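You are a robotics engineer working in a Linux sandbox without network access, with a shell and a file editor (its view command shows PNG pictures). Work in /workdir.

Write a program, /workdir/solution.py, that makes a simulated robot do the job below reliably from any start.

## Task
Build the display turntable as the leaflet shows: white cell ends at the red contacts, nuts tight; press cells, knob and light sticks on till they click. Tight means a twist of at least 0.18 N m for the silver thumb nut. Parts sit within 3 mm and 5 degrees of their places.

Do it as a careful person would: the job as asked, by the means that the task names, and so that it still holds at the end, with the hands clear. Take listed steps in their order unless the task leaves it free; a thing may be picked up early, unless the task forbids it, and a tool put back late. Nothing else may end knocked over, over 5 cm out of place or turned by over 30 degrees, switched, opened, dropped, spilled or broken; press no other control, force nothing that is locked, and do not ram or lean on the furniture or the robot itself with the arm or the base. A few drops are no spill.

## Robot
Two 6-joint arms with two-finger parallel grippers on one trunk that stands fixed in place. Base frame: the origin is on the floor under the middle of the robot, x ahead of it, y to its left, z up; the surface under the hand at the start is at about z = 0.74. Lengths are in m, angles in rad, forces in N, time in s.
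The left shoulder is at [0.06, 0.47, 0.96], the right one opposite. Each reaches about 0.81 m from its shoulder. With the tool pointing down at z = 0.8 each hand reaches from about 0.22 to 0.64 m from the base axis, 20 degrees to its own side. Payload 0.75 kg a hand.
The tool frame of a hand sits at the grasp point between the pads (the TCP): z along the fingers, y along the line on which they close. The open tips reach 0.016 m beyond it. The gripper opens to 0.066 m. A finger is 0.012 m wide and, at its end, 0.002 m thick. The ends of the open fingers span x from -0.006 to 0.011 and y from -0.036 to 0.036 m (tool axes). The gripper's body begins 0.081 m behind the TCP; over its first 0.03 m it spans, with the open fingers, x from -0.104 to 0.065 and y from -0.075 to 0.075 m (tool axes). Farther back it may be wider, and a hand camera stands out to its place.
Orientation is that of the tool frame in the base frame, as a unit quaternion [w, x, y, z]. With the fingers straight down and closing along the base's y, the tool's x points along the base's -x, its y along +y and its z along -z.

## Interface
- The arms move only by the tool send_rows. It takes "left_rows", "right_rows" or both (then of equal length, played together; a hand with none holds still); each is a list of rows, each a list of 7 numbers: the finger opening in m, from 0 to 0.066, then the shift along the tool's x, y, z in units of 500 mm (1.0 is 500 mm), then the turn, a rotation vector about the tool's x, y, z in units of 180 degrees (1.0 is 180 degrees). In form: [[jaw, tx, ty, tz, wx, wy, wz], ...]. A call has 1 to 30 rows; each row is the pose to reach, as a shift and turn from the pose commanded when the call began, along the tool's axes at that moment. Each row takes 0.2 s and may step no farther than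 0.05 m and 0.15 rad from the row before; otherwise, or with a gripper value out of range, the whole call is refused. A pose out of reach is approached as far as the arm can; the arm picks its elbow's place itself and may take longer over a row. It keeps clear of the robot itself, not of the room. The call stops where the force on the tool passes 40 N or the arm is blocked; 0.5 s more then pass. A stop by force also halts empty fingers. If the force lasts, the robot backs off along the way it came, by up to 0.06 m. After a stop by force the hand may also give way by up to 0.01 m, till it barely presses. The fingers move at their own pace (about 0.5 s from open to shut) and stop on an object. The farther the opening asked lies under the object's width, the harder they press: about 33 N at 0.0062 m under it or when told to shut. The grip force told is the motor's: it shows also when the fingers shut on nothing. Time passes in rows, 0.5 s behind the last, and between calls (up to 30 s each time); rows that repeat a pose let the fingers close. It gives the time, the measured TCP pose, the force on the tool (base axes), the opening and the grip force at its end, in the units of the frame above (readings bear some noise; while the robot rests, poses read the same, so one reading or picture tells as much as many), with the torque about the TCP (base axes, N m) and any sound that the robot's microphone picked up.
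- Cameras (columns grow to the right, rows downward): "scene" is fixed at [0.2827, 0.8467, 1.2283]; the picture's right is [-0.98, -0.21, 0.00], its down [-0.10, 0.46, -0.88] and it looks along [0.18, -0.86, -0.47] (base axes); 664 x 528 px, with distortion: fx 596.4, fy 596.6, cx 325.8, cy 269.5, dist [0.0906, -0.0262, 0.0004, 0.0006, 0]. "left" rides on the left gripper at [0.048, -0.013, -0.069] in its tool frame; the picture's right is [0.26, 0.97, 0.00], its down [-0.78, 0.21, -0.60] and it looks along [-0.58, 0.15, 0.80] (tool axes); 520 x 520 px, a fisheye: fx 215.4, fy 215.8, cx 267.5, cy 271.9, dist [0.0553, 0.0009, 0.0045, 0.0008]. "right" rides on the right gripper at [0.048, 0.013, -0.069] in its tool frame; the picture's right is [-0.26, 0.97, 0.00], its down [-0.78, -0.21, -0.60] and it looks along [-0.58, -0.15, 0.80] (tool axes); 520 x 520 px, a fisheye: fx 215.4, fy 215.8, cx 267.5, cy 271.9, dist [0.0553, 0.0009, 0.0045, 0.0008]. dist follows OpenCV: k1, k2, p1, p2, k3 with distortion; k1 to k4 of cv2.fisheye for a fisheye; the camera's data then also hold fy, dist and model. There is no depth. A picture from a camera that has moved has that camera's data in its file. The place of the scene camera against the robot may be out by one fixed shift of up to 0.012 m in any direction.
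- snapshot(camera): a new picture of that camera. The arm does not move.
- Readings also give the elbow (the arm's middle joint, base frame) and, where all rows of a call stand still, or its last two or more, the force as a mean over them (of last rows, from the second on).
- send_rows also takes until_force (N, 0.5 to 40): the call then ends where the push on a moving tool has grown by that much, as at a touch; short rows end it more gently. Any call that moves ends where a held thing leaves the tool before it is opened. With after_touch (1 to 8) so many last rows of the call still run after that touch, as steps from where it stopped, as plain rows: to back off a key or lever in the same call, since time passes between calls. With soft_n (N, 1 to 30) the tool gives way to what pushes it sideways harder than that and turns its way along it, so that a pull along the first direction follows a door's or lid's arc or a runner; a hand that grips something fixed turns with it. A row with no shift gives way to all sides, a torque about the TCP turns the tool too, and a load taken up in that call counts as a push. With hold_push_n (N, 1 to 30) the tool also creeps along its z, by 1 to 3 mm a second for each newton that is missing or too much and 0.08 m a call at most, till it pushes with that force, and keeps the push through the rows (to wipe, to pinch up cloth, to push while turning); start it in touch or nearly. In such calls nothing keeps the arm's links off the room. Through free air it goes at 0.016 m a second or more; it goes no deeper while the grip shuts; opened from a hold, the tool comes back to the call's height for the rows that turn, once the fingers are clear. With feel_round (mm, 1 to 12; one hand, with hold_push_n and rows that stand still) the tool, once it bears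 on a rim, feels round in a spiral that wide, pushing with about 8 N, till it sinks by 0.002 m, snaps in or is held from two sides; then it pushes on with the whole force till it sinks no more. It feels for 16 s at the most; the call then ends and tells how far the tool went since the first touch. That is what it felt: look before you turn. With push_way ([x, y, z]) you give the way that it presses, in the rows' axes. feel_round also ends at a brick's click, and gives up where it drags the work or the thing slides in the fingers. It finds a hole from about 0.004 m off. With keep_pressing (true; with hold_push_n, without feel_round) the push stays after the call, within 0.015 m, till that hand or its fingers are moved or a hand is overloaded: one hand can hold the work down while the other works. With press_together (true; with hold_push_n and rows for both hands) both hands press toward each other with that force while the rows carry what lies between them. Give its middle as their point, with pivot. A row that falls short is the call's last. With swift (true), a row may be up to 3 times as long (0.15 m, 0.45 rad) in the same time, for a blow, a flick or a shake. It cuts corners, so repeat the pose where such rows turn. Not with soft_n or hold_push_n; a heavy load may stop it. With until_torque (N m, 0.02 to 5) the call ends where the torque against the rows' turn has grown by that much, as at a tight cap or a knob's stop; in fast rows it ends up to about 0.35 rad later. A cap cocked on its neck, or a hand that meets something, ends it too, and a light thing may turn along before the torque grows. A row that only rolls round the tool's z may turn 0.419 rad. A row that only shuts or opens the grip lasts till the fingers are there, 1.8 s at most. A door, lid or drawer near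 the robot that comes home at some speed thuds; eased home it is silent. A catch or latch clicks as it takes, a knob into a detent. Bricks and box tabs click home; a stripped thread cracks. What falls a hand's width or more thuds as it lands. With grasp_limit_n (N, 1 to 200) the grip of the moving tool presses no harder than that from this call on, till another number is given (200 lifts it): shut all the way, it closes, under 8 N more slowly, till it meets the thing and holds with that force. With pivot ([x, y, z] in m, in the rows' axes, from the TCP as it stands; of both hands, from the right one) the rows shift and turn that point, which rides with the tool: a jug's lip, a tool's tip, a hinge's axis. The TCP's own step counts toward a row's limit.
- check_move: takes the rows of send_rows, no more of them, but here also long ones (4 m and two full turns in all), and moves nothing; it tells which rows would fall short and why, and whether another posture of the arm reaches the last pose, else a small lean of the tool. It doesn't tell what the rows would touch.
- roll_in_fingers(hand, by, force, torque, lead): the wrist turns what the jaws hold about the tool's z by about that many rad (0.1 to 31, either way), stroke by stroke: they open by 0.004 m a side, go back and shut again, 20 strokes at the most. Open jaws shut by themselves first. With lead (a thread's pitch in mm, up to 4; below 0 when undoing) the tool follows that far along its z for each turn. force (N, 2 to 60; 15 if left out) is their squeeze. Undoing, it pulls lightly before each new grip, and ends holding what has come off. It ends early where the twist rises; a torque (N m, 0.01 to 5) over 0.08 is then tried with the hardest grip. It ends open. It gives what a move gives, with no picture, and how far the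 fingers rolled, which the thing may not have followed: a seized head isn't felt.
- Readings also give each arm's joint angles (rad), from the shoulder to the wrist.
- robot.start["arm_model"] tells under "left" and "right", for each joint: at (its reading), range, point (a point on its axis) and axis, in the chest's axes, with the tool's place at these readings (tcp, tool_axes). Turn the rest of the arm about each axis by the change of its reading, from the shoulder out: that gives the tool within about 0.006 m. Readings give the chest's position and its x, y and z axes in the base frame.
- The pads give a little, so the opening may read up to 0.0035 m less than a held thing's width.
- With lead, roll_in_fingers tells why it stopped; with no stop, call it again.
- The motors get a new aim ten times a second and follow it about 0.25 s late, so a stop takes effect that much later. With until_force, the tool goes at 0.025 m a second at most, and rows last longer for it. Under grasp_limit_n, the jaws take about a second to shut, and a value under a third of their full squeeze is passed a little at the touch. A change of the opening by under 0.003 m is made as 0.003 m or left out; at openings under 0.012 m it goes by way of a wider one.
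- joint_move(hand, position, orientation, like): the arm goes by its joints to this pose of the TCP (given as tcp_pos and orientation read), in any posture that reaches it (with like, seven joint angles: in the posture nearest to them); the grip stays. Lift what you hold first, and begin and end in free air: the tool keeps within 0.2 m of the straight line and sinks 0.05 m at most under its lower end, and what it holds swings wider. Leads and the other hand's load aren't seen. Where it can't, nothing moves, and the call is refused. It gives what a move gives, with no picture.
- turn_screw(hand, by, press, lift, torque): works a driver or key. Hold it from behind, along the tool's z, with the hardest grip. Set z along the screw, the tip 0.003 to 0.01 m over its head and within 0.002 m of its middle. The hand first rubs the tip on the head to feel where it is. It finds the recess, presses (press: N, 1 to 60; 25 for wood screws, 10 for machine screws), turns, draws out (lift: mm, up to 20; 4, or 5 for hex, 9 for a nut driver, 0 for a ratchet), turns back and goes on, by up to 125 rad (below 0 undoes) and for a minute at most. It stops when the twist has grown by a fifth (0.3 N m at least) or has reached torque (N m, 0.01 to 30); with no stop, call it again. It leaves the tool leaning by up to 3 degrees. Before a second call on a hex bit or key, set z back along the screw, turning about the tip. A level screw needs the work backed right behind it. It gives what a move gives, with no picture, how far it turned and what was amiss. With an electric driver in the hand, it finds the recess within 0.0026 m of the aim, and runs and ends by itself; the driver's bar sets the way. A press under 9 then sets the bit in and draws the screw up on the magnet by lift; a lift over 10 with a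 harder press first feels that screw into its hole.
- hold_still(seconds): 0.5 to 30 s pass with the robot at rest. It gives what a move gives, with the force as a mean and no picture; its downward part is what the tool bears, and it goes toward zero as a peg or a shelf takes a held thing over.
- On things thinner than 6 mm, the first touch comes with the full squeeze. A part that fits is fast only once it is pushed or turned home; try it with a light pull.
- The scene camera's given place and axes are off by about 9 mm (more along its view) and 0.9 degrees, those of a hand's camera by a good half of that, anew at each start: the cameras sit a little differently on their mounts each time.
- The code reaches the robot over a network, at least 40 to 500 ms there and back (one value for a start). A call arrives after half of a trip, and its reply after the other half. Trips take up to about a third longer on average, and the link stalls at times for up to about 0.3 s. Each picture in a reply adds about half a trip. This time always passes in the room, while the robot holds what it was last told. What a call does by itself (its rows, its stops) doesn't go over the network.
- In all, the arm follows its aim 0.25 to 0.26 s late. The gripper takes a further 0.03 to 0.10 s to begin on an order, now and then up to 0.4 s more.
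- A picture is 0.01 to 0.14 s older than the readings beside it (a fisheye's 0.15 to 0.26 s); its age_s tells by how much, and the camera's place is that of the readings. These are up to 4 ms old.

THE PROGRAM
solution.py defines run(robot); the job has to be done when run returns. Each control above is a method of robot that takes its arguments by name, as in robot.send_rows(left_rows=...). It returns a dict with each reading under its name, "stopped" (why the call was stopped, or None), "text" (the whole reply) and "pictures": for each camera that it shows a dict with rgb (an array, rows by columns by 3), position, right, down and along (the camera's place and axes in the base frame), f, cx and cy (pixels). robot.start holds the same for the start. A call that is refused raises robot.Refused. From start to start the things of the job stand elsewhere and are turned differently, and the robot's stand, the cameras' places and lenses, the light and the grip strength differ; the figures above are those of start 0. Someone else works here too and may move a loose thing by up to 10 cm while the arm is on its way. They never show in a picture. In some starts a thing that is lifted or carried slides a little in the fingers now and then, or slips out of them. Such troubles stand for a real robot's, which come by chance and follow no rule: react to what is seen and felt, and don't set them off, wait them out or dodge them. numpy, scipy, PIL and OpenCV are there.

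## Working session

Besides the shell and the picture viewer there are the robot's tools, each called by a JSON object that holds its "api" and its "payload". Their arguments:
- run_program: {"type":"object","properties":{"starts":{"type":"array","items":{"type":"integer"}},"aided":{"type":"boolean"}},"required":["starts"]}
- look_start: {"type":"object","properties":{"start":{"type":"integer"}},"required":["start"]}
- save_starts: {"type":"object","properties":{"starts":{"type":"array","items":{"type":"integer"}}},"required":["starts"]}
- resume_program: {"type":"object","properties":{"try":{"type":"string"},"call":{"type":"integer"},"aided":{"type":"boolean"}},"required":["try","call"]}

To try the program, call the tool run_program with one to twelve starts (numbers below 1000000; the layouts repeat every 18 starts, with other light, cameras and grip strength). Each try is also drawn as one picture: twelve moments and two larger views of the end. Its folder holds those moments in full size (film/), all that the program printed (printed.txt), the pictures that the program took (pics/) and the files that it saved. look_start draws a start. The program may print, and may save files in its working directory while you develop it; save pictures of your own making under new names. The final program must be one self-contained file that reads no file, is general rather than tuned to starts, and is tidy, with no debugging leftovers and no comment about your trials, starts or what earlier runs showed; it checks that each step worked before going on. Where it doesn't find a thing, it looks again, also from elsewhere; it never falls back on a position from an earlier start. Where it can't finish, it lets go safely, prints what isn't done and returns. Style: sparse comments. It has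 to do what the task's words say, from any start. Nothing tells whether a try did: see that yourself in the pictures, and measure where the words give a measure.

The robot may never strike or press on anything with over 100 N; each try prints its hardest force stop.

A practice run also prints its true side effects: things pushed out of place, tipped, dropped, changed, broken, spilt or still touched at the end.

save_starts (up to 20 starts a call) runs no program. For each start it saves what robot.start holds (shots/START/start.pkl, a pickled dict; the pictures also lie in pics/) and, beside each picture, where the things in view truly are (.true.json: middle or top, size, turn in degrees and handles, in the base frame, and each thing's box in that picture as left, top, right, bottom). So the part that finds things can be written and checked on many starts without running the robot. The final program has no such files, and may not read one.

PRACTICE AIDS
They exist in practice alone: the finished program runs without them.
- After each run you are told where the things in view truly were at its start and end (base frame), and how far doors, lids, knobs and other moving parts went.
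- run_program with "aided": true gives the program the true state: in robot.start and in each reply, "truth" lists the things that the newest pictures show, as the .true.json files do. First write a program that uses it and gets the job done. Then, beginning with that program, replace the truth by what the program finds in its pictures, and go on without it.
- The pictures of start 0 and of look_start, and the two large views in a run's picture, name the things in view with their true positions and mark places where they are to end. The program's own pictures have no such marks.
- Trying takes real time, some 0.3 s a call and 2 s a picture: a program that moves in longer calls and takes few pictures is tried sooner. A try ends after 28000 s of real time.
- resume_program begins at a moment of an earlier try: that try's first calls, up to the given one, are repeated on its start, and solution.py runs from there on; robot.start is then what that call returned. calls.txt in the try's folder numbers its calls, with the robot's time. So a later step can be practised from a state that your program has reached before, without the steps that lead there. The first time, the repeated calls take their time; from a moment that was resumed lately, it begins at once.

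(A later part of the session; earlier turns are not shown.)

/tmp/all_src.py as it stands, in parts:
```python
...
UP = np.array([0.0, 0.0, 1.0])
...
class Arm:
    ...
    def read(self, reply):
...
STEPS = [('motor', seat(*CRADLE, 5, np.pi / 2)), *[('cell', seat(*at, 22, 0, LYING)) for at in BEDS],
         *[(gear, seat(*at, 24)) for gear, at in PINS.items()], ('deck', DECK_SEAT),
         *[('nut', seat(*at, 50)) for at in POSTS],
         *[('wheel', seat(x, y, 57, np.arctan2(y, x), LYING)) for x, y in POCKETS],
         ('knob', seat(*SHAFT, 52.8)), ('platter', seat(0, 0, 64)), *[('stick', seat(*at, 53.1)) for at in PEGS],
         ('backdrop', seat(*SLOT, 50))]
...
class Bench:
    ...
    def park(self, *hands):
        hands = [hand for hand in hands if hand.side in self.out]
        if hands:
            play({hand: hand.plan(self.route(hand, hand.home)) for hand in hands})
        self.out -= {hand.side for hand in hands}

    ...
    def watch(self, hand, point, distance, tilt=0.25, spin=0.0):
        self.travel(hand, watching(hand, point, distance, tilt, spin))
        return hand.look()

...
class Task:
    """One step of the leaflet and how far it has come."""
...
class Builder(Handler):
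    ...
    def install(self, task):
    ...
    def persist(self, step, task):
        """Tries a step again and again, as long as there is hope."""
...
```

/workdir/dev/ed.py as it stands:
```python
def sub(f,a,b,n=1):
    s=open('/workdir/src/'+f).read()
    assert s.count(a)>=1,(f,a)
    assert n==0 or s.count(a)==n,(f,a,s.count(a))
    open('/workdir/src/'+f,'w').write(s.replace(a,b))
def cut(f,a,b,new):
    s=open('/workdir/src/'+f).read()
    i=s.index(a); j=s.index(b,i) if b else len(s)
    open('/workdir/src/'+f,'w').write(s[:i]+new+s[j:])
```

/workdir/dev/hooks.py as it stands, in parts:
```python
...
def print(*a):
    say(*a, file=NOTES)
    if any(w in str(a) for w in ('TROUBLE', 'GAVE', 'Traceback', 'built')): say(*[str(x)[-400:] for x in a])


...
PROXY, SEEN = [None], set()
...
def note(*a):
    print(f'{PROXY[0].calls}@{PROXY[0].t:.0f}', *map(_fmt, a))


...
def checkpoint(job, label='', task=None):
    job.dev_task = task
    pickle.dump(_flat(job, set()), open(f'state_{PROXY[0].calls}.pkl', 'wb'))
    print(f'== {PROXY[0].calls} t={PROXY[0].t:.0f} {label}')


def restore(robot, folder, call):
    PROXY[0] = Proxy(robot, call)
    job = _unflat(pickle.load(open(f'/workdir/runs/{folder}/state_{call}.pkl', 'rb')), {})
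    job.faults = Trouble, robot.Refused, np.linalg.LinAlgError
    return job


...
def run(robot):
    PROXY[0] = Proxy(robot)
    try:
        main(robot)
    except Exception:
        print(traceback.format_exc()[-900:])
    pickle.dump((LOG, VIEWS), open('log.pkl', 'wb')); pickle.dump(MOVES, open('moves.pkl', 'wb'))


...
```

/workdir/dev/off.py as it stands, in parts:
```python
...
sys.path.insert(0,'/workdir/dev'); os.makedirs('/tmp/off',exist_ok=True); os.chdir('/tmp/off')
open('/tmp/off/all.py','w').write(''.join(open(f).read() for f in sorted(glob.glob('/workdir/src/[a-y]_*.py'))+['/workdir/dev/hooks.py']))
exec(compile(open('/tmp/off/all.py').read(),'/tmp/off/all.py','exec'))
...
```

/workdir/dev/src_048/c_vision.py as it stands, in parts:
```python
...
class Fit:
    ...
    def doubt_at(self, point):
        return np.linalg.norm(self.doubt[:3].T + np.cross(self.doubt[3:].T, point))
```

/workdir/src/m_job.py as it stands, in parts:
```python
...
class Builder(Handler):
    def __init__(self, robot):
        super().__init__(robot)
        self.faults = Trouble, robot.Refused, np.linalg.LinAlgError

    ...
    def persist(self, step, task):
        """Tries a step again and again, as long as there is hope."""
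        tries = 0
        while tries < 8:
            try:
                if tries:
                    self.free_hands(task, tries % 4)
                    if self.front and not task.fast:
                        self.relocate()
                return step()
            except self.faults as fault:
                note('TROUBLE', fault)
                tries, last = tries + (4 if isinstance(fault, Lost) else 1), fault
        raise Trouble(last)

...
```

{"api": "run_program", "payload": {"starts": [48,51,53,37,41,46,38,43], "aided": true}}

```text
start 48: the program ran to its end; ended at 1867 s after 991 calls; force stops 0; side effects: none; picture: runs/050_start48/film.png
truly, at the start (base frame, m): turntable base middle [0.49, 0.034, 0.77], turned 93.0 degrees; gear motor middle [0.417, -0.27, 0.757], turned -100.0 degrees; green gear middle [0.51, -0.172, 0.754], turned -90.0 degrees; blue gear middle [0.435, -0.172, 0.754], turned -90.0 degrees; orange gear middle [0.593, -0.172, 0.768], turned -90.0 degrees; plywood deck middle [0.518, 0.315, 0.763], turned -91.0 degrees; red wheel middle [0.356, 0.41, 0.751], turned -91.0 degrees; red wheel middle [0.354, 0.35, 0.751], turned -91.0 degrees; red wheel middle [0.353, 0.29, 0.751], turned -91.0 degrees; red wheel middle [0.351, 0.23, 0.751], turned -91.0 degrees; round platter middle [0.617, -0.316, 0.766], turned 79.0 degrees; green backdrop middle [0.636, 0.313, 0.794], turned -91.0 degrees; round cell middle [0.354, -0.205, 0.757], turned -90.0 degrees; round cell middle [0.354, -0.305, 0.757], turned -90.0 degrees; silver thumb nut middle [0.401, 0.408, 0.752], turned -91.0 degrees; silver thumb nut middle [0.399, 0.348, 0.752], turned -91.0 degrees
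truly, at the end (base frame, m): turntable base middle [0.357, 0.054, 0.77], turned -92.0 degrees; gear motor middle [0.35, -0.013, 0.759], turned -2.0 degrees; plywood deck middle [0.357, 0.055, 0.794], turned -92.0 degrees; round platter middle [0.357, 0.055, 0.817], turned 124.0 degrees; green backdrop middle [0.431, 0.052, 0.841], turned -92.0 degrees; silver thumb nut middle [0.291, 0.146, 0.799], turned -149.0 degrees; silver thumb nut middle [0.427, 0.142, 0.799], turned -145.0 degrees; silver thumb nut middle [0.286, -0.034, 0.799], turned -152.0 degrees; silver thumb nut middle [0.422, -0.038, 0.799], turned -158.0 degrees; speed knob middle [0.285, 0.017, 0.803], turned -30.0 degrees; light stick middle [0.354, -0.033, 0.825], turned -107.0 degrees; light stick middle [0.359, 0.143, 0.825], turned -91.0 degrees; deck tray middle [0.486, 0.317, 0.753], turned -91.0 degrees; gear tray middle [0.475, -0.255, 0.747], turned -90.0 degrees
68@179 TROUBLE stopped in row 4 (left hand): the arm was blocked; the commanded pose is now the measured one
The turntable is built.
built 20 backdrop [0, 0]

start 51: the program ran to its end; ended at 1106 s after 746 calls; force stops 0; side effects: none; picture: runs/050_start51/film.png
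truly, at the start (base frame, m): turntable base middle [0.567, 0.026, 0.77], turned 31.0 degrees; gear motor middle [0.485, -0.25, 0.757], turned 0.0 degrees; green gear middle [0.56, -0.172, 0.754], turned -90.0 degrees; blue gear middle [0.485, -0.172, 0.754], turned -90.0 degrees; orange gear middle [0.643, -0.172, 0.768], turned -90.0 degrees; plywood deck middle [0.555, 0.315, 0.763], turned -90.0 degrees; red wheel middle [0.39, 0.405, 0.751], turned -90.0 degrees; red wheel middle [0.39, 0.345, 0.751], turned -90.0 degrees; red wheel middle [0.39, 0.285, 0.751], turned -90.0 degrees; red wheel middle [0.39, 0.225, 0.751], turned -90.0 degrees; round platter middle [0.701, -0.355, 0.763], turned -168.0 degrees; green backdrop middle [0.673, 0.315, 0.794], turned -90.0 degrees; round cell middle [0.404, -0.205, 0.757], turned -90.0 degrees; round cell middle [0.404, -0.305, 0.757], turned -90.0 degrees; silver thumb nut middle [0.435, 0.405, 0.752], turned -90.0 degrees; silver thumb nut middle [0.435, 0.345, 0.752], turned -90.0 degrees
truly, at the end (base frame, m): turntable base middle [0.382, 0.016, 0.77], turned -91.0 degrees; gear motor middle [0.377, -0.052, 0.759], turned -1.0 degrees; orange gear middle [0.383, 0.016, 0.788], turned -59.0 degrees; plywood deck middle [0.383, 0.016, 0.794], turned -91.0 degrees; red wheel middle [0.39, 0.405, 0.751], turned -90.0 degrees; red wheel middle [0.39, 0.345, 0.751], turned -90.0 degrees; red wheel middle [0.39, 0.285, 0.751], turned -90.0 degrees; red wheel middle [0.39, 0.225, 0.751], turned -90.0 degrees; round platter middle [0.701, -0.355, 0.763], turned -168.0 degrees; green backdrop middle [0.673, 0.315, 0.794], turned -90.0 degrees; round cell middle [0.362, 0.084, 0.763], turned -92.0 degrees; round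 cell middle [0.406, 0.083, 0.763], turned -91.0 degrees; silver thumb nut middle [0.452, 0.104, 0.799], turned -144.0 degrees; silver thumb nut middle [0.316, 0.107, 0.799], turned -157.0 degrees; silver thumb nut middle [0.313, -0.073, 0.799], turned -169.0 degrees; silver thumb nut middle [0.441, 0.287, 0.752], turned -82.0 degrees
66@154 TROUBLE no hold on the base

start 53: the program ran to its end; ended at 1373 s after 892 calls; force stops 0; side effects: none; picture: runs/050_start53/film.png
truly, at the start (base frame, m): turntable base middle [0.526, 0.035, 0.77], turned -63.0 degrees; gear motor middle [0.435, -0.25, 0.757], turned 0.0 degrees; green gear middle [0.51, -0.172, 0.754], turned -90.0 degrees; blue gear middle [0.435, -0.172, 0.754], turned -90.0 degrees; orange gear middle [0.593, -0.172, 0.768], turned -90.0 degrees; plywood deck middle [0.505, 0.315, 0.763], turned -90.0 degrees; red wheel middle [0.34, 0.405, 0.751], turned -90.0 degrees; red wheel middle [0.34, 0.345, 0.751], turned -90.0 degrees; red wheel middle [0.34, 0.285, 0.751], turned -90.0 degrees; red wheel middle [0.34, 0.225, 0.751], turned -90.0 degrees; round platter middle [0.62, -0.351, 0.766], turned 177.0 degrees; green backdrop middle [0.623, 0.315, 0.794], turned -90.0 degrees; round cell middle [0.354, -0.205, 0.757], turned -90.0 degrees; round cell middle [0.354, -0.305, 0.757], turned -90.0 degrees; silver thumb nut middle [0.385, 0.405, 0.752], turned -90.0 degrees; silver thumb nut middle [0.385, 0.345, 0.752], turned -90.0 degrees
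truly, at the end (base frame, m): turntable base middle [0.368, 0.051, 0.77], turned -97.0 degrees; gear motor middle [0.354, -0.015, 0.759], turned -7.0 degrees; plywood deck middle [0.368, 0.051, 0.794], turned -98.0 degrees; red wheel middle [0.373, 0.095, 0.798], turned -8.0 degrees; round platter middle [0.368, 0.05, 0.817], turned -130.0 degrees; green backdrop middle [0.443, 0.04, 0.841], turned -98.0 degrees; round cell middle [0.354, 0.121, 0.763], turned -99.0 degrees; round cell middle [0.398, 0.115, 0.763], turned -97.0 degrees; silver thumb nut middle [0.312, 0.149, 0.799], turned -152.0 degrees; silver thumb nut middle [0.446, 0.131, 0.799], turned -139.0 degrees; silver thumb nut middle [0.289, -0.03, 0.799], turned -156.0 degrees; silver thumb nut middle [0.424, -0.047, 0.799], turned -179.0 degrees; speed knob middle [0.293, 0.021, 0.803], turned -40.0 degrees; light stick middle [0.355, -0.036, 0.825], turned -112.0 degrees; light stick middle [0.38, 0.138, 0.825], turned -97.0 degrees; deck tray middle [0.471, 0.318, 0.753], turned -89.0 degrees
The turntable is built.
built 20 backdrop [2, 2]

start 37: the program ran to its end; ended at 560 s after 320 calls; force stops 0; side effects: none; picture: runs/050_start37/film.png
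truly, at the start (base frame, m): turntable base middle [0.556, 0.069, 0.77], turned -103.0 degrees; gear motor middle [0.485, -0.2, 0.757], turned 0.0 degrees; green gear middle [0.56, -0.122, 0.754], turned -90.0 degrees; blue gear middle [0.485, -0.122, 0.754], turned -90.0 degrees; orange gear middle [0.643, -0.122, 0.768], turned -90.0 degrees; plywood deck middle [0.555, 0.365, 0.763], turned -90.0 degrees; red wheel middle [0.39, 0.455, 0.751], turned -90.0 degrees; red wheel middle [0.39, 0.395, 0.751], turned -90.0 degrees; red wheel middle [0.39, 0.335, 0.751], turned -90.0 degrees; red wheel middle [0.39, 0.275, 0.751], turned -90.0 degrees; round platter middle [0.669, -0.299, 0.766], turned 172.0 degrees; green backdrop middle [0.673, 0.365, 0.794], turned -90.0 degrees; round cell middle [0.404, -0.155, 0.757], turned -90.0 degrees; round cell middle [0.404, -0.255, 0.757], turned -90.0 degrees; silver thumb nut middle [0.435, 0.455, 0.752], turned -90.0 degrees; silver thumb nut middle [0.435, 0.395, 0.752], turned -90.0 degrees
truly, at the end (base frame, m): turntable base middle [0.386, 0.045, 0.77], turned -92.0 degrees; gear motor middle [0.38, -0.023, 0.759], turned -2.0 degrees; green gear middle [0.479, -0.134, 0.754], turned -105.0 degrees; blue gear middle [0.424, 0.021, 0.774], turned -62.0 degrees; orange gear middle [0.387, 0.044, 0.788], turned -62.0 degrees; plywood deck middle [0.555, 0.365, 0.763], turned -90.0 degrees; red wheel middle [0.39, 0.455, 0.751], turned -90.0 degrees; red wheel middle [0.39, 0.395, 0.751], turned -90.0 degrees; red wheel middle [0.39, 0.335, 0.751], turned -90.0 degrees; red wheel middle [0.39, 0.275, 0.751], turned -90.0 degrees; round platter middle [0.669, -0.299, 0.766], turned 172.0 degrees; green backdrop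 middle [0.673, 0.365, 0.794], turned -90.0 degrees; round cell middle [0.367, 0.114, 0.763], turned -93.0 degrees; round cell middle [0.411, 0.112, 0.763], turned -91.0 degrees; silver thumb nut middle [0.435, 0.455, 0.752], turned -90.0 degrees; silver thumb nut middle [0.435, 0.395, 0.752], turned -90.0 degrees

start 41: the program ran to its end; ended at 295 s after 140 calls; force stops 0; side effects: none; picture: runs/050_start41/film.png
truly, at the start (base frame, m): turntable base middle [0.509, 0.034, 0.77], turned 20.0 degrees; gear motor middle [0.551, -0.254, 0.757], turned -179.0 degrees; green gear middle [0.585, -0.17, 0.754], turned -92.0 degrees; blue gear middle [0.51, -0.168, 0.754], turned -92.0 degrees; orange gear middle [0.668, -0.173, 0.768], turned -92.0 degrees; plywood deck middle [0.555, 0.315, 0.763], turned -90.0 degrees; red wheel middle [0.39, 0.405, 0.751], turned -90.0 degrees; red wheel middle [0.39, 0.345, 0.751], turned -90.0 degrees; red wheel middle [0.39, 0.285, 0.751], turned -90.0 degrees; red wheel middle [0.39, 0.225, 0.751], turned -90.0 degrees; round platter middle [0.69, -0.32, 0.765], turned -117.0 degrees; green backdrop middle [0.673, 0.315, 0.794], turned -90.0 degrees; round cell middle [0.428, -0.198, 0.757], turned -92.0 degrees; round cell middle [0.424, -0.298, 0.757], turned -92.0 degrees; silver thumb nut middle [0.435, 0.405, 0.752], turned -90.0 degrees; silver thumb nut middle [0.435, 0.345, 0.752], turned -90.0 degrees
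truly, at the end (base frame, m): turntable base middle [0.41, 0.025, 0.77], turned -73.0 degrees; gear motor middle [0.477, -0.306, 0.757], turned 175.0 degrees; green gear middle [0.585, -0.17, 0.754], turned -92.0 degrees; blue gear middle [0.51, -0.168, 0.754], turned -92.0 degrees; orange gear middle [0.668, -0.173, 0.768], turned -92.0 degrees; plywood deck middle [0.555, 0.315, 0.763], turned -90.0 degrees; red wheel middle [0.39, 0.405, 0.751], turned -90.0 degrees; red wheel middle [0.39, 0.345, 0.751], turned -90.0 degrees; red wheel middle [0.39, 0.285, 0.751], turned -90.0 degrees; round platter middle [0.69, -0.32, 0.765], turned -117.0 degrees; green backdrop middle [0.673, 0.315, 0.794], turned -90.0 degrees; round cell middle [0.428, -0.198, 0.757], turned -92.0 degrees; round cell middle [0.424, -0.298, 0.757], turned -92.0 degrees; silver thumb nut middle [0.435, 0.405, 0.752], turned -90.0 degrees; silver thumb nut middle [0.435, 0.345, 0.752], turned -90.0 degrees; silver thumb nut middle [0.435, 0.285, 0.752], turned -90.0 degrees
71@183 TROUBLE stopped in row 2 (left hand): the held thing left the tool; the commanded pose is now the measured one

start 46: the program ran to its end; ended at 264 s after 115 calls; force stops 0; side effects: none; picture: runs/050_start46/film.png
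truly, at the start (base frame, m): turntable base middle [0.504, 0.066, 0.77], turned 78.0 degrees; gear motor middle [0.489, -0.199, 0.757], turned 1.0 degrees; green gear middle [0.563, -0.119, 0.754], turned -89.0 degrees; blue gear middle [0.488, -0.121, 0.754], turned -89.0 degrees; orange gear middle [0.646, -0.118, 0.768], turned -89.0 degrees; plywood deck middle [0.546, 0.369, 0.763], turned -83.0 degrees; red wheel middle [0.371, 0.437, 0.751], turned -83.0 degrees; red wheel middle [0.378, 0.378, 0.751], turned -83.0 degrees; red wheel middle [0.386, 0.318, 0.751], turned -83.0 degrees; red wheel middle [0.393, 0.259, 0.751], turned -83.0 degrees; round platter middle [0.623, -0.277, 0.767], turned -7.0 degrees; green backdrop middle [0.663, 0.383, 0.794], turned -83.0 degrees; round cell middle [0.407, -0.155, 0.757], turned -89.0 degrees; round cell middle [0.409, -0.255, 0.757], turned -89.0 degrees; silver thumb nut middle [0.415, 0.443, 0.752], turned -83.0 degrees; silver thumb nut middle [0.423, 0.383, 0.752], turned -83.0 degrees
truly, at the end (base frame, m): turntable base middle [0.41, 0.029, 0.77], turned 179.0 degrees; gear motor middle [0.482, -0.258, 0.757], turned 1.0 degrees; green gear middle [0.563, -0.119, 0.754], turned -89.0 degrees; blue gear middle [0.488, -0.121, 0.754], turned -89.0 degrees; orange gear middle [0.646, -0.118, 0.768], turned -89.0 degrees; plywood deck middle [0.546, 0.369, 0.763], turned -83.0 degrees; red wheel middle [0.371, 0.437, 0.751], turned -83.0 degrees; red wheel middle [0.378, 0.378, 0.751], turned -83.0 degrees; red wheel middle [0.386, 0.318, 0.751], turned -83.0 degrees; red wheel middle [0.393, 0.259, 0.751], turned -83.0 degrees; round platter middle [0.623, -0.277, 0.767], turned -7.0 degrees; green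 backdrop middle [0.663, 0.383, 0.794], turned -83.0 degrees; round cell middle [0.407, -0.155, 0.757], turned -89.0 degrees; round cell middle [0.409, -0.255, 0.757], turned -89.0 degrees; silver thumb nut middle [0.415, 0.443, 0.752], turned -83.0 degrees; silver thumb nut middle [0.423, 0.383, 0.752], turned -83.0 degrees

start 38: the program ran to its end; ended at 403 s after 246 calls; force stops 0; side effects: none; picture: runs/050_start38/film.png
truly, at the start (base frame, m): turntable base middle [0.426, 0.034, 0.77], turned 14.0 degrees; gear motor middle [0.397, -0.247, 0.757], turned -2.0 degrees; green gear middle [0.474, -0.172, 0.754], turned -92.0 degrees; blue gear middle [0.399, -0.17, 0.754], turned -92.0 degrees; orange gear middle [0.557, -0.175, 0.768], turned -92.0 degrees; plywood deck middle [0.457, 0.315, 0.763], turned -92.0 degrees; red wheel middle [0.295, 0.41, 0.751], turned -92.0 degrees; red wheel middle [0.293, 0.35, 0.751], turned -92.0 degrees; red wheel middle [0.291, 0.29, 0.751], turned -92.0 degrees; red wheel middle [0.289, 0.23, 0.751], turned -92.0 degrees; round platter middle [0.591, -0.35, 0.765], turned 13.0 degrees; green backdrop middle [0.575, 0.312, 0.794], turned -92.0 degrees; round cell middle [0.317, -0.2, 0.757], turned -92.0 degrees; round cell middle [0.314, -0.3, 0.757], turned -92.0 degrees; silver thumb nut middle [0.34, 0.409, 0.752], turned -92.0 degrees; silver thumb nut middle [0.338, 0.349, 0.752], turned -92.0 degrees
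truly, at the end (base frame, m): turntable base middle [0.359, 0.048, 0.77], turned -92.0 degrees; gear motor middle [0.352, -0.019, 0.759], turned -2.0 degrees; green gear middle [0.474, -0.172, 0.754], turned -92.0 degrees; blue gear middle [0.399, -0.169, 0.754], turned -92.0 degrees; orange gear middle [0.548, -0.232, 0.768], turned -93.0 degrees; plywood deck middle [0.457, 0.315, 0.763], turned -92.0 degrees; red wheel middle [0.295, 0.41, 0.751], turned -92.0 degrees; red wheel middle [0.293, 0.35, 0.751], turned -92.0 degrees; red wheel middle [0.291, 0.29, 0.751], turned -92.0 degrees; red wheel middle [0.289, 0.23, 0.751], turned -92.0 degrees; round platter middle [0.591, -0.35, 0.765], turned 13.0 degrees; green backdrop middle [0.575, 0.312, 0.794], turned -92.0 degrees; round cell middle [0.339, 0.117, 0.764], turned -93.0 degrees; round cell middle [0.383, 0.115, 0.763], turned -92.0 degrees; silver thumb nut middle [0.34, 0.409, 0.752], turned -92.0 degrees; silver thumb nut middle [0.338, 0.349, 0.752], turned -92.0 degrees

start 43: the program ran to its end; ended at 1495 s after 916 calls; force stops 0; side effects: none; picture: runs/050_start43/film.png
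truly, at the start (base frame, m): turntable base middle [0.409, 0.067, 0.77], turned 27.0 degrees; gear motor middle [0.399, -0.189, 0.757], turned 62.0 degrees; green gear middle [0.46, -0.122, 0.754], turned -90.0 degrees; blue gear middle [0.385, -0.122, 0.754], turned -90.0 degrees; orange gear middle [0.543, -0.122, 0.768], turned -90.0 degrees; plywood deck middle [0.464, 0.361, 0.763], turned -90.0 degrees; red wheel middle [0.299, 0.45, 0.751], turned -90.0 degrees; red wheel middle [0.299, 0.39, 0.751], turned -90.0 degrees; red wheel middle [0.299, 0.33, 0.751], turned -90.0 degrees; red wheel middle [0.3, 0.27, 0.751], turned -90.0 degrees; round platter middle [0.521, -0.24, 0.767], turned -80.0 degrees; green backdrop middle [0.582, 0.362, 0.794], turned -90.0 degrees; round cell middle [0.304, -0.155, 0.757], turned -90.0 degrees; round cell middle [0.304, -0.255, 0.757], turned -90.0 degrees; silver thumb nut middle [0.344, 0.451, 0.752], turned -90.0 degrees; silver thumb nut middle [0.344, 0.391, 0.752], turned -90.0 degrees
truly, at the end (base frame, m): turntable base middle [0.358, 0.042, 0.77], turned -92.0 degrees; gear motor middle [0.352, -0.024, 0.759], turned -2.0 degrees; plywood deck middle [0.358, 0.043, 0.794], turned -92.0 degrees; round platter middle [0.357, 0.042, 0.817], turned -51.0 degrees; green backdrop middle [0.434, 0.04, 0.841], turned -92.0 degrees; round cell middle [0.338, 0.111, 0.763], turned -91.0 degrees; silver thumb nut middle [0.429, 0.13, 0.799], turned -164.0 degrees; silver thumb nut middle [0.293, 0.135, 0.799], turned -146.0 degrees; silver thumb nut middle [0.287, -0.045, 0.799], turned -153.0 degrees; silver thumb nut middle [0.423, -0.05, 0.799], turned 173.0 degrees; speed knob middle [0.287, 0.006, 0.803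], turned -62.0 degrees; light stick middle [0.361, 0.131, 0.825], turned 178.0 degrees; light stick middle [0.356, -0.045, 0.825], turned 173.0 degrees; deck tray middle [0.445, 0.362, 0.753], turned -91.0 degrees; gear tray middle [0.425, -0.205, 0.747], turned -90.0 degrees
The turntable is built.
built 20 backdrop [1, 1]
```

```bash
cd /workdir/runs; for s in 51 37 41 46 38; do echo "--- $s"; tail -n 14 050_start$s/notes.txt | cut -c1-200 | grep -v '^\s*\^'; done | head -70
```

```text
--- 51
              ~~~~~~~~~~^^^^^^^^^^^^^^^^^^^^^^^^^^^^^^^^^^^^^^^^^^^^
  File "solution.py", line 1707, in fetch
    self.hand_over(kind, hands[0])
    ~~~~~~~~~~~~~~^^^^^^^^^^^^^^^^
  File "solution.py", line 1787, in hand_over
    at = self.fetch(kind, at, [giver, taker], upright(4))
  File "solution.py", line 1697, in fetch
    self.search(kind, self.last_seen)
    ~~~~~~~~~~~^^^^^^^^^^^^^^^^^^^^^^
  File "solution.py", line 1528, in search
    found += standing * (body.size > 0.06)
             ~~~~~~~~~^~~~~~~~~~~~~~~~~~~~
TypeError: can't multiply sequence by non-int of type 'numpy.bool'

--- 37
  File "solution.py", line 2109, in install
    self.take(task)
    ~~~~~~~~~^^^^^^
  File "solution.py", line 2045, in take
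    task.at = self.fetch(task.kind, task.at, hands, task.part.grips)
              ~~~~~~~~~~^^^^^^^^^^^^^^^^^^^^^^^^^^^^^^^^^^^^^^^^^^^^
  File "solution.py", line 1697, in fetch
    self.search(kind, self.last_seen)
    ~~~~~~~~~~~^^^^^^^^^^^^^^^^^^^^^^
  File "solution.py", line 1528, in search
    found += standing * (body.size > 0.06)
             ~~~~~~~~~^~~~~~~~~~~~~~~~~~~~
TypeError: can't multiply sequence by non-int of type 'numpy.bool'

--- 41
  File "solution.py", line 2109, in install
    self.take(task)
    ~~~~~~~~~^^^^^^
  File "solution.py", line 2045, in take
    task.at = self.fetch(task.kind, task.at, hands, task.part.grips)
              ~~~~~~~~~~^^^^^^^^^^^^^^^^^^^^^^^^^^^^^^^^^^^^^^^^^^^^
  File "solution.py", line 1697, in fetch
    self.search(kind, self.last_seen)
    ~~~~~~~~~~~^^^^^^^^^^^^^^^^^^^^^^
  File "solution.py", line 1528, in search
    found += standing * (body.size > 0.06)
             ~~~~~~~~~^~~~~~~~~~~~~~~~~~~~
TypeError: can't multiply sequence by non-int of type 'numpy.bool'

--- 46
  File "solution.py", line 2109, in install
    self.take(task)
    ~~~~~~~~~^^^^^^
  File "solution.py", line 2045, in take
    task.at = self.fetch(task.kind, task.at, hands, task.part.grips)
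              ~~~~~~~~~~^^^^^^^^^^^^^^^^^^^^^^^^^^^^^^^^^^^^^^^^^^^^
  File "solution.py", line 1697, in fetch
    self.search(kind, self.last_seen)
    ~~~~~~~~~~~^^^^^^^^^^^^^^^^^^^^^^
  File "solution.py", line 1528, in search
    found += standing * (body.size > 0.06)
             ~~~~~~~~~^~~~~~~~~~~~~~~~~~~~
TypeError: can't multiply sequence by non-int of type 'numpy.bool'

--- 38
  File "solution.py", line 2109, in install
    self.take(task)
    ~~~~~~~~~^^^^^^
  File "solution.py", line 2045, in take
    task.at = self.fetch(task.kind, task.at, hands, task.part.grips)
              ~~~~~~~~~~^^^^^^^^^^^^^^^^^^^^^^^^^^^^^^^^^^^^^^^^^^^^
  File "solution.py", line 1697, in fetch
    self.search(kind, self.last_seen)
    ~~~~~~~~~~~^^^^^^^^^^^^^^^^^^^^^^
```

```bash
cd /workdir/dev; python3 - <<'E'
from ed import *
sub('j_bench.py',"found += standing * (body.size > 0.06)","found += standing if body.size > 0.06 else []")
sub('m_job.py',"self.faults = Trouble, robot.Refused, np.linalg.LinAlgError","self.faults = Trouble, robot.Refused, ValueError, IndexError")
sub('m_job.py',"note('TROUBLE', fault)","note('TROUBLE', fault, '' if isinstance(fault, Trouble) else 'BUG ' + traceback.format_exc()[-500:])")
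s=open('hooks.py').read()
s=s.replace("print(traceback.format_exc()[-900:])","print('Traceback', traceback.format_exc()[-900:])").replace("job.faults = Trouble, robot.Refused, np.linalg.LinAlgError","job.faults = Trouble, robot.Refused, ValueError, IndexError")
open('hooks.py','w').write(s)
E
sed -n 178,192p ../src/c_vision.py; grep -n "==" ../runs/050_start46/notes.txt ../runs/050_start41/notes.txt; cat x10.py; cat sm.py
```

```text
class Fit:
    """A fitted pose, the share of its edge points that were seen, their number and its remaining doubt."""

    def __init__(self, T, score, count, doubt):
        self.T, self.score, self.count, self.doubt = T, score, count, doubt

    def doubt_at(self, point):
        return np.linalg.norm(self.doubt[:3].T + np.cross(self.doubt[3:].T, point))
../runs/050_start46/notes.txt:17:== 58 t=157 explored
../runs/050_start41/notes.txt:17:== 58 t=156 explored


def main(robot):
    job = Builder(PROXY[0])
    job.explore(); checkpoint(job, 'explored')
    rng = np.random.default_rng(int(abs(robot.start['left_tcp_pos'][0]) * 1e5))
    order = [s for s in STEPS if s[0] not in ('deck', 'platter', 'backdrop')] + [STEPS[19], STEPS[16], STEPS[6]]
    for kind, at in order:
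        part = PARTS[kind]; hand = job.hands[part.side]; task = Task(kind, at)
        if not job.places(kind): continue
        try:
            job.astray = False
            own = inv(job.rig.T) @ job.places(kind)[0]
            job.fetch(kind, own, [hand, hand], part.grips)
            hold = job.held[2]
            before = [t['centre'] for t in truths(NAMES[kind])]
            p = (job.rig.T @ at)[:3, 3] + [rng.uniform(-0.03, 0.03), rng.uniform(-0.03, 0.03), 0]
            T = hand.aimed(np.r_[p[:2], 0.0], 0.1); T[2, 3] = (job.rig.T @ at @ hold)[2, 3] + part.entry + 0.014
            INJECT['share'] = rng.uniform(0, 1)
            job.travel(hand, hand.raised(T, 0))
        except Trouble as e:
            note('   trouble', e)
        INJECT['share'] = None
        try:
            p = hand.tool[:3, 3]
            job.free_hands(task)
            job.watch(hand, on_floor(p), 0.28)
            c = PROXY[0].calls
            ts = sorted(truths(NAMES[kind]), key=lambda t: norm(np.array(t['centre'][:2]) - p[:2]))
            ts = [t for t in ts if min([norm(np.array(t['centre']) - b) for b in before] or [1]) > 0.003] or ts
            t = ts[0]
            note('DROP', kind, c, 'at', p / MM, 'lies', np.array(t['centre']) / MM, 'tilt', t['tilt'], 'yaw', t['yaw'])
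            job.watch(hand, np.array(t['centre']), 0.13, 0.1)
            checkpoint(job, 'drop')
        except (Trouble, IndexError) as e:
            note('   trouble2', kind, e)
"""sm.py RUNDIR... : one line a step"""
import sys,re,glob
for d in [x for a in sys.argv[1:] for x in sorted(glob.glob(f'/workdir/runs/{a}*'))]:
    L=open(d+'/notes.txt').read().split('\n'); out=[]; cur=[]; pk=rb=0
    print('#####',d.split('/')[-1])
    for l in L:
        w=l.split()
        if not w: continue
        b=' '.join(w[1:])
        if b.startswith('peck'): pk+=1
        elif b.startswith('rub'): rb+=1
        elif b.startswith('pick'):
            m=re.search(r'([\d.]+) \d+ \[.*lean (\S+)',b)
            if float(m[1])<0.55 or 'right' in b and 'nut' in b: cur.append(f'pick{m[1]}')
            if float(m[2])>20: cur.append(f'lean{m[2]}')
        elif b.startswith('pull'): cur.append('pull'+w[2])
        elif b.startswith('tight'): cur.append(f"tight {float(w[2]):.2f} b{w[3]} "+b[b.index('['):].replace('.0',''))
        elif b.startswith('wiggle'): cur.append('wig')
        elif b.startswith('bear'): cur.append('press'+w[2])
        elif b.startswith('handle'): cur.append('h')
        elif b.startswith('in hand'):
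            v=[abs(float(x)) for x in re.findall(r'-?[\d.]+',b[b.index('['):])]
            if float(w[3])<0.47 or max(v[:3])>3 or max(v[3:])>4: cur.append(f'inhand{w[3]}/{max(v[:3])}/{max(v[3:])}')
        elif b.startswith('base'):
            v=[abs(float(x)) for x in re.findall(r'-?[\d.]+',b[b.index('['):])]
            if float(w[2])<0.55 or max(v)>4: cur.append(f'base{w[2]}/{max(v)}')
        elif b.startswith('check'):
            v=[abs(float(x)) for x in re.findall(r'-?[\d.]+',b[b.index('['):])]
            if float(w[2])<0.5 or max(v[:3])>2.6 or max(v[3:])>2.2: cur.append('check'+b[5:])
        elif b.startswith('found') and out: cur.append(b)
        elif b.startswith(('TROUBLE','no hold')) : cur.append(w[0]+' '+b[:70].upper())
        elif w[0][0]=='#' and 'snap' not in b and 'heard' in b or 'out of reach' in b: cur.append(l.strip()[:70])
        elif w[0]=='==' and ('done' in b or 'explored' in b):
            out.append(f"{w[-1]}@{w[1]}:"+(f" {pk}p{rb}r" if pk>1 or rb>2 else '')+' '+' '.join(cur)); cur=[]; pk=rb=0
        elif w[0] in('GAVE','built','Traceback') or 'Error' in l: cur.append(l[:150])
    print(' |'.join(o.rstrip() for o in out),'|',f'{pk}p{rb}r',' '.join(cur)[:1200])
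```

```bash
cd /workdir/dev; python3 - <<'E'
from ed import *
cut('c_vision.py',"\n    def doubt_at(self, point):","\n\n",'')
E
sed -n 176,190p ../src/c_vision.py; grep -n "\.doubt" ../src/*.py | cut -c1-160
cat > x12.py <<'E'


def verdict(job):
    seen = {}
    for hand in job.hands.values():
        if job.rig.T is not None and not job.held:
            job.watch(hand, job.rig.T[:3, 3] + 0.05 * UP, 0.3); seen[hand.side] = PROXY[0].truth
    job.park(*job.hands.values())
    print('built', len(job.rig.built), 'backdrop', [t['tilt'] for tr in seen.values() for t in tr if 'backdrop' in t['name']])


def main(robot):
    """goes on from a checkpoint for some steps"""
    folder, call, upto = open('/workdir/dev/resume.txt').read().split()
    job = restore(robot, folder, int(call))
    del STEPS[99:]
    for step in STEPS[len(job.rig.built):int(upto)]:
        task = Task(*step)
        job.persist(lambda: job.install(task), task)
        checkpoint(job, f'done {len(job.rig.built) - 1}')
    verdict(job)
E
echo "050_start46 58 1" > resume.txt; ./mk.sh dev/x12.py; python3 sm.py 050_start48 050_start53 050_start43 050_start51 | cut -c1-1500
```

```text
class Fit:
    """A fitted pose, the share of its edge points that were seen, their number and its remaining doubt."""

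    def __init__(self, T, score, count, doubt):
        self.T, self.score, self.count, self.doubt = T, score, count, doubt

    def doubt_at(self, point):
        return np.linalg.norm(self.doubt[:3].T + np.cross(self.doubt[3:].T, point))
../src/c_vision.py:182:        self.T, self.score, self.count, self.doubt = T, score, count, doubt
../src/c_vision.py:185:        return np.linalg.norm(self.doubt[:3].T + np.cross(self.doubt[3:].T, point))
../src/g_trace.py:36:        self.doubt = np.min([misfit(self.seen, np.roll(colour, (i, j), (0, 1))) for i in (-slack, 0, slack) for j in (-slack, 0, slack)], 0
../src/g_trace.py:37:        self.doubt = np.minimum(self.doubt, 3) * (self.depth < 9)
../src/g_trace.py:40:        return np.clip(self.doubt[where] - misfit(self.seen[where], colours), -1.5, 2)
##### 050_start48
explored@58: |0@150: h 68@179 TROUBLE STOPPED IN ROW 4 (LEFT HAND): THE ARM WAS BLOCKED; THE COMMAND h h h |1@201: h h |2@225: |3@303: h h h h inhand0.385/0.5/1.4 inhand0.223/1.9/3.6 |4@327: |5@350: |6@379: |7@458: 1p3r pull0.184 tight -0.04 b0.09 [10 5 21 18 26 41] |8@536: pull0.362 tight -0.07 b0.09 [7 4 13 20 35 47] |9@623: 1p6r pull0.196 tight -0.05 b0.08 [9 14 15 30 35 46] |10@738: 623@1193 NO HOLD THUMB NUT [395.1 232.1 744.0] pick0.867 pull1.01 tight -0.41 b0.1 [7 6 14 13 15 42] |11@757: |12@776: |13@797: |14@820: |15@846: pick0.402 |16@872: |17@918: 2p7r |18@948: 1p3r |19@982: | 0p0r built 20 backdrop [0, 0]
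##### 050_start53
explored@58: |0@103: h |1@153: h h |2@184: |3@236: h h |4@260: |5@285: |6@313: |7@395: 1p3r pull0.399 tight -0.04 b0.09 [17 19 17 24 31 47] |8@475: 1p3r pull1.4 tight -0.04 b0.09 [7 13 23 28 30 45] |9@551: pull0.593 tight -0.02 b0.08 [7 7 11 24 33 44] |10@656: 1p3r 551@862 NO HOLD THUMB NUT [376.9 231.8 744.0] pick0.933 pull0.0809 tight -0.23 b0.11 [5 10 8 27 35 43] |11@677: inhand0.435/1.1/0.1 inhand0.843/3.2/5.0 |12@697: |13@716: |14@739: |15@764: |16@788: |17@819: inhand0.754/4.0/0.8 |18@848: |19@883: 1p5r | 0p0r built 20 backdrop [2, 2]
##### 050_start43
explored@64: |0@133: h h h h |1@185: h h |2@209: |3@258: h h |4@278: |5@298: |6@329: inhand0.78/0.6/6.9 |7@413: 1p3r pull0.2 tight 0.01 b0.06 [3 12 5 16 19 35] |8@496: pull0.71 tight -0.10 b0.07 [10 19 17 24 28 43] |9@577: pull0.205 tight -0.02 b0.08 [10 17 21 25 32 44] |10@675: 1p3r 577@954 NO HOLD THUMB NUT [344.9 268.6 744.0] pick0.956 pull0.483 tight -0.21 b0.09 [7 12 13 14 31 40] |11@695: |12@716: |13@736: |14@758: |15@779: |16@800: |17@836: 1p5r |18@879: 2p9r inhand0.844/3.3/6.3 |19@907: | 0p0r built 20 backdrop [1, 1]
##### 050_start51
explored@59: |0@172: h 66@154 TROUBLE NO HOLD ON THE BASE h h h h h |1@224: h h |2@247: |3@304: h h lean24 |4@329: |5@363: 2p7r |6@390: inhand0.822/1.0/6.1 |7@505: 3p23r pull1.69 tight 0.03 b0.12 [9 11 14 23 37 45] |8@607: 2p11r pull2.01 tight 0.01 b0.08 [12 8 9 20 31 45] |9@739: 2p9r 607@900 NO HOLD THUMB NUT [431.1 235.5 744.0] pick0.844 inhand0.592/3.6/0.6 pull0.691 tight -0.40 b0.05 [10 6 7 15 24 33] | 0p0r 739@1090 NO HOLD THUMB NUT [431.1 235.5 744.0] pick0.039 TypeError: can't multiply sequence by non-int of type 'numpy.bool'Traceback (most recent call last):
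  File "<stdin>", line 2, in <module>
  File "/workdir/dev/ed.py", line 8, in cut
    i=s.index(a); j=s.index(b,i) if b else len(s)
                    ~~~~~~~^^^^^
ValueError: substring not found
```

{"api": "resume_program", "payload": {"try": "050_start46", "call": 58, "aided": true}}

```text
start 46: the program ran to its end; ended at 353 s after 93 calls; force stops 0; side effects: none; picture: runs/051_start46/film.png
truly, at the start (base frame, m): turntable base middle [0.504, 0.066, 0.77], turned 78.0 degrees; gear motor middle [0.489, -0.199, 0.757], turned 1.0 degrees; green gear middle [0.563, -0.119, 0.754], turned -89.0 degrees; blue gear middle [0.488, -0.121, 0.754], turned -89.0 degrees; orange gear middle [0.646, -0.118, 0.768], turned -89.0 degrees; plywood deck middle [0.546, 0.369, 0.763], turned -83.0 degrees; red wheel middle [0.371, 0.437, 0.751], turned -83.0 degrees; red wheel middle [0.378, 0.378, 0.751], turned -83.0 degrees; red wheel middle [0.386, 0.318, 0.751], turned -83.0 degrees; red wheel middle [0.393, 0.259, 0.751], turned -83.0 degrees; round platter middle [0.623, -0.277, 0.767], turned -7.0 degrees; green backdrop middle [0.663, 0.383, 0.794], turned -83.0 degrees; round cell middle [0.407, -0.155, 0.757], turned -89.0 degrees; round cell middle [0.409, -0.255, 0.757], turned -89.0 degrees; silver thumb nut middle [0.415, 0.443, 0.752], turned -83.0 degrees; silver thumb nut middle [0.423, 0.383, 0.752], turned -83.0 degrees
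truly, at the end (base frame, m): turntable base middle [0.409, 0.03, 0.77], turned 179.0 degrees; gear motor middle [0.342, 0.036, 0.759], turned -91.0 degrees; green gear middle [0.563, -0.119, 0.754], turned -89.0 degrees; blue gear middle [0.488, -0.121, 0.754], turned -89.0 degrees; orange gear middle [0.646, -0.118, 0.768], turned -89.0 degrees; plywood deck middle [0.546, 0.369, 0.763], turned -83.0 degrees; red wheel middle [0.371, 0.437, 0.751], turned -83.0 degrees; red wheel middle [0.378, 0.378, 0.751], turned -83.0 degrees; red wheel middle [0.386, 0.318, 0.751], turned -83.0 degrees; red wheel middle [0.393, 0.259, 0.751], turned -83.0 degrees; round platter middle [0.623, -0.277, 0.767], turned -7.0 degrees; green backdrop middle [0.663, 0.383, 0.794], turned -83.0 degrees; round cell middle [0.407, -0.155, 0.757], turned -89.0 degrees; round cell middle [0.409, -0.255, 0.757], turned -89.0 degrees; silver thumb nut middle [0.415, 0.443, 0.752], turned -83.0 degrees; silver thumb nut middle [0.423, 0.383, 0.752], turned -83.0 degrees
built 1 backdrop [0, 0]
```

```bash
cd /workdir; cut -c1-170 runs/051_start46/notes.txt | head -30; grep -n "Fit(" src/*.py | cut -c1-200; sed -n 100,178p src/c_vision.py; grep -n -B3 -A12 "68@179" runs/050_start48/notes.txt | cut -c1-200 | head -24;  grep -B4 -A3 "66@154" runs/050_start51/notes.txt | cut -c1-200; grep -B4 -A3 "71@183" runs/050_start41/notes.txt | cut -c1-200
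```

```text
58@0 stance [0.41 0.0324] 180 0.146 24.3
66@176 handle left [-0.5 1.1 -0.1] 5.8 11.9
79@194 after haul [-8.2 -3.0 -0.4] -0.169
86@209 handle left [1.4 0.3 -1.3] 13.4 23.9
90@215 handle right [-0.5 -0.0 0.6] 13.4 23.9
108@244 after haul [0.8 -0.5 -0.4] -0.193
112@254 pick motor 0.00245 181 [-3.6 -1.0 0.1] lean 6 right
115@263   suspect motor [488.1 -255.5 752.7] 4 1
121@274 found motor 0.94@486,-256,743
121@274 ADOPT motor [485.8 -255.7 755.7] tilt 0.073 true off [3.8 2.3 -1.3] tilt 0
124@294 pick motor 0.748 168 [-0.9 -0.2 -0.2] lean 6.06 right
126@299   gripped [0.3 -0.6 -1.2] 26.9
130@308   in hand 0.611 155 [-0.7 0.3 0.3] [-1.0 -1.7 -0.6]
130@308   base 0.702 578 [-0.7 -0.4 0.2]
133@314   peck [-0.5 0.3 10.2] [-0.3 -0.0 5.2] 2.2
134@315     rub [-0.5 0.1 3.6]
135@316     sink [-0.6 -0.3 0.9] 6.3
== 136 t=317 entered
142@325   check 0.737 172 [-0.1 0.9 0.5] [0.4 0.1 -0.5]
== 142 t=325 done 0
built 1 backdrop [0, 0]
src/c_vision.py:150:        start, z, miss = T, np.zeros(twists.shape[1]), Fit(T, 0.0, 0, twists)
src/c_vision.py:172:        return Fit(twisted(twists @ z, start), score, len(edges), twists @ np.linalg.cholesky(np.linalg.inv(H)))
        return Edges(P[index], normals[index], steps).only(good)

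    def search(self, edges, T, twists):
        """Coarse search: the multiple of the twists that lays most edge points on picture edges."""
        rng = np.random.default_rng(len(edges))
        edges = edges.only(rng.permutation(len(edges))[:260])
        X = apply(T, edges.points)
        uv, flow = self.lens.project(X), self.lens.flow(X, twists)
        axes = np.linalg.svd(flow.reshape(-1, flow.shape[2]), full_matrices=False)[2][:6].T
        flow = flow @ axes
        reach = np.sqrt((flow ** 2).sum(1).mean(0))
        mean, spread = np.zeros(len(reach)), np.eye(len(reach)) * 1.3
        for blur in (4, 4, 2.5, 2.5, 1.5, 1.5):
            if blur > 0.8 * reach.max():
                continue
            z = mean + rng.standard_normal((700, len(reach))) @ spread.T
            at = uv[:, None] + (flow @ z.T).transpose(0, 2, 1)
            slope = sum(np.einsum('nhc,nc->nh', sample(g, at), unit(edges.steps)) * edges.normals[:, [i]]
                        for i, g in enumerate(self.gradient(blur)))
            match = np.clip(slope / (0.3 * np.minimum(norm(edges.steps), 1))[:, None], -0.2, 1).mean(0)
            best = z[np.argsort(0.002 * (z ** 2).sum(1) - match)[:30]]
            mean = best[:8].mean(0)
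            floor = np.diag(np.minimum(0.4 * blur / (reach + 1e-9), 1) ** 2)
            spread = np.linalg.cholesky(np.cov(best.T).reshape(floor.shape) * 0.7 + floor)
        return axes @ mean

    def gradient(self, blur):
        if blur not in self.slopes:
            soft = cv2.GaussianBlur(self.image, (0, 0), blur)
            level = cv2.GaussianBlur(self.level, (0, 0), blur)[..., None]
            self.slopes[blur] = [np.gradient(soft, axis=a) * (2.5 * np.hypot(blur, 1)) / level for a in (1, 0)]
        return self.slopes[blur]

    def offsets(self, edges, uv, reach):
        """Distance along each normal to the best picture edge, and how clear that edge is (0 to 1)."""
        s = np.arange(-reach - 1.5, reach + 1.6, 0.5)
        line = uv[:, None] + edges.normals[:, None] * s[:, None]
        side = (edges.normals[:, ::-1] * [1, -1])[:, None]
        profile = sum(sample(self.image, line + k * side) for k in (-1, 0, 1)) / 3
        profile = np.einsum('nsc,nc->ns', profile, unit(edges.steps)) / sample(self.level, uv)[:, None]
        slope, s = profile[:, 4:] - profile[:, :-4], s[2:-2]
        slope = slope / (0.35 * np.minimum(norm(edges.steps), 1))[:, None]
        low, mid, high = slope[:, :-2], slope[:, 1:-1], slope[:, 2:]
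        peak = np.where((mid >= low) & (mid > high), np.clip(mid, 0, 1.5), 0)
        pick = np.arange(len(uv)), (peak * np.exp(-0.5 * (s[1:-1] / reach) ** 2)).argmax(1)
        fine = 0.25 * (low - high)[pick] / np.minimum((low - 2 * mid + high)[pick], -1e-6)
        return s[1:-1][pick[1]] + np.clip(fine, -0.5, 0.5), np.clip(peak[pick] * 1.5 - 0.4, 0, 1)

    def fit(self, outline, T, twists):
        """Moves T within the twists until outline(T) lies on the picture's edges."""
        start, z, miss = T, np.zeros(twists.shape[1]), Fit(T, 0.0, 0, twists)
        edges = outline(T)
        if len(edges) < 12:
            return miss
        if np.median(norm(norm(self.lens.flow(apply(T, edges.points), twists)))) > 2.5:
            z = self.search(edges, T, twists)
        for k, reach in enumerate((4, 3, 2, 2, 1.5, 1.5)):
            T = twisted(twists @ z, start)
            if k in (0, 3):
                edges = outline(T)
                if len(edges) < 12:
                    return miss
            X = apply(T, edges.points)
            gap, clear = self.offsets(edges, self.lens.project(X), reach)
            J = np.einsum('na,nak->nk', edges.normals, self.lens.flow(X, twists))
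            dz = np.zeros_like(z)
            for scale in (0.6, 0.4, 0.3):
                weight = clear / (1 + ((gap - J @ dz) / (scale * reach)) ** 2) ** 2 * min(2.0, 400 / len(edges))
                H = J.T @ (J * weight[:, None]) + np.eye(len(z))
                dz = np.linalg.solve(H, J.T @ (weight * gap) - z)
            z = z + dz
        score = np.mean(clear * (np.abs(gap - J @ dz) < 0.9))
        return Fit(twisted(twists @ z, start), score, len(edges), twists @ np.linalg.cholesky(np.linalg.inv(H)))

    def fit_body(self, body, T, twists, others=()):
        return self.fit(lambda at: self.edges(body, at, others), T, twists)


class Fit:
18-58@155 stance [0.394 0.00472] 165 7.08e-07 14.7
19-64@172 handle left [-0.9 0.7 -3.1] 5.6 12
20-   #68 send_rows: stops so far: 1 | stopped in row 4 (left hand): the arm was blocked; the commanded pose is now the measured one
21:68@179 TROUBLE stopped in row 4 (left hand): the arm was blocked; the commanded pose is now the measured one
22-   #69 send_rows: stops so far: 1
23-   #70 send_rows: stops so far: 1
24-   #71 send_rows: stops so far: 1
25-   #72 joint_move: stops so far: 1
26-   #73 send_rows: stops so far: 1
27-   #74 send_rows: stops so far: 1
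28-   #75 hold_still: stops so far: 1
29-   #77 send_rows: stops so far: 1
30-   #78 hold_still: stops so far: 1
31-   #80 send_rows: stops so far: 1
32-   #81 hold_still: stops so far: 1
33-82@199 stance [0.394 0.00423] 166 0 9.28
56@126 found knob 1.44@516,-351,744
59@139 lane (-0.116 0.195) 0.31 0.353 0.364
== 59 t=139 explored
59@139 stance [0.412 0.0259] -72.7 0.000792 29.4
66@154 handle left [2.6 -2.1 6.3] 20.3 28
66@154 TROUBLE no hold on the base
74@163 stance [0.412 0.026] -72.6 0.00105 29.7
81@172 handle left [0.5 -1.4 3.5] 5.7 28
96@190 after haul [-1.5 -3.5 1.0] 7.78
== 58 t=156 explored
58@156 stance [0.416 0.0267] -72.6 0.012 18.9
66@176 handle left [-2.0 2.9 -3.5] 5.6 16
   #71 send_rows: stopped in row 2 (left hand): the held thing left the tool; the commanded pose is now the measured one
71@183 TROUBLE stopped in row 2 (left hand): the held thing left the tool; the commanded pose is now the measured one
85@203 stance [0.415 0.026] -73.5 0.00367 10.4
91@215 handle left [0.1 -0.0 -1.1] 13.3 23.9
96@222 handle right [-0.1 0.4 -2.5] 13.3 23.9
```

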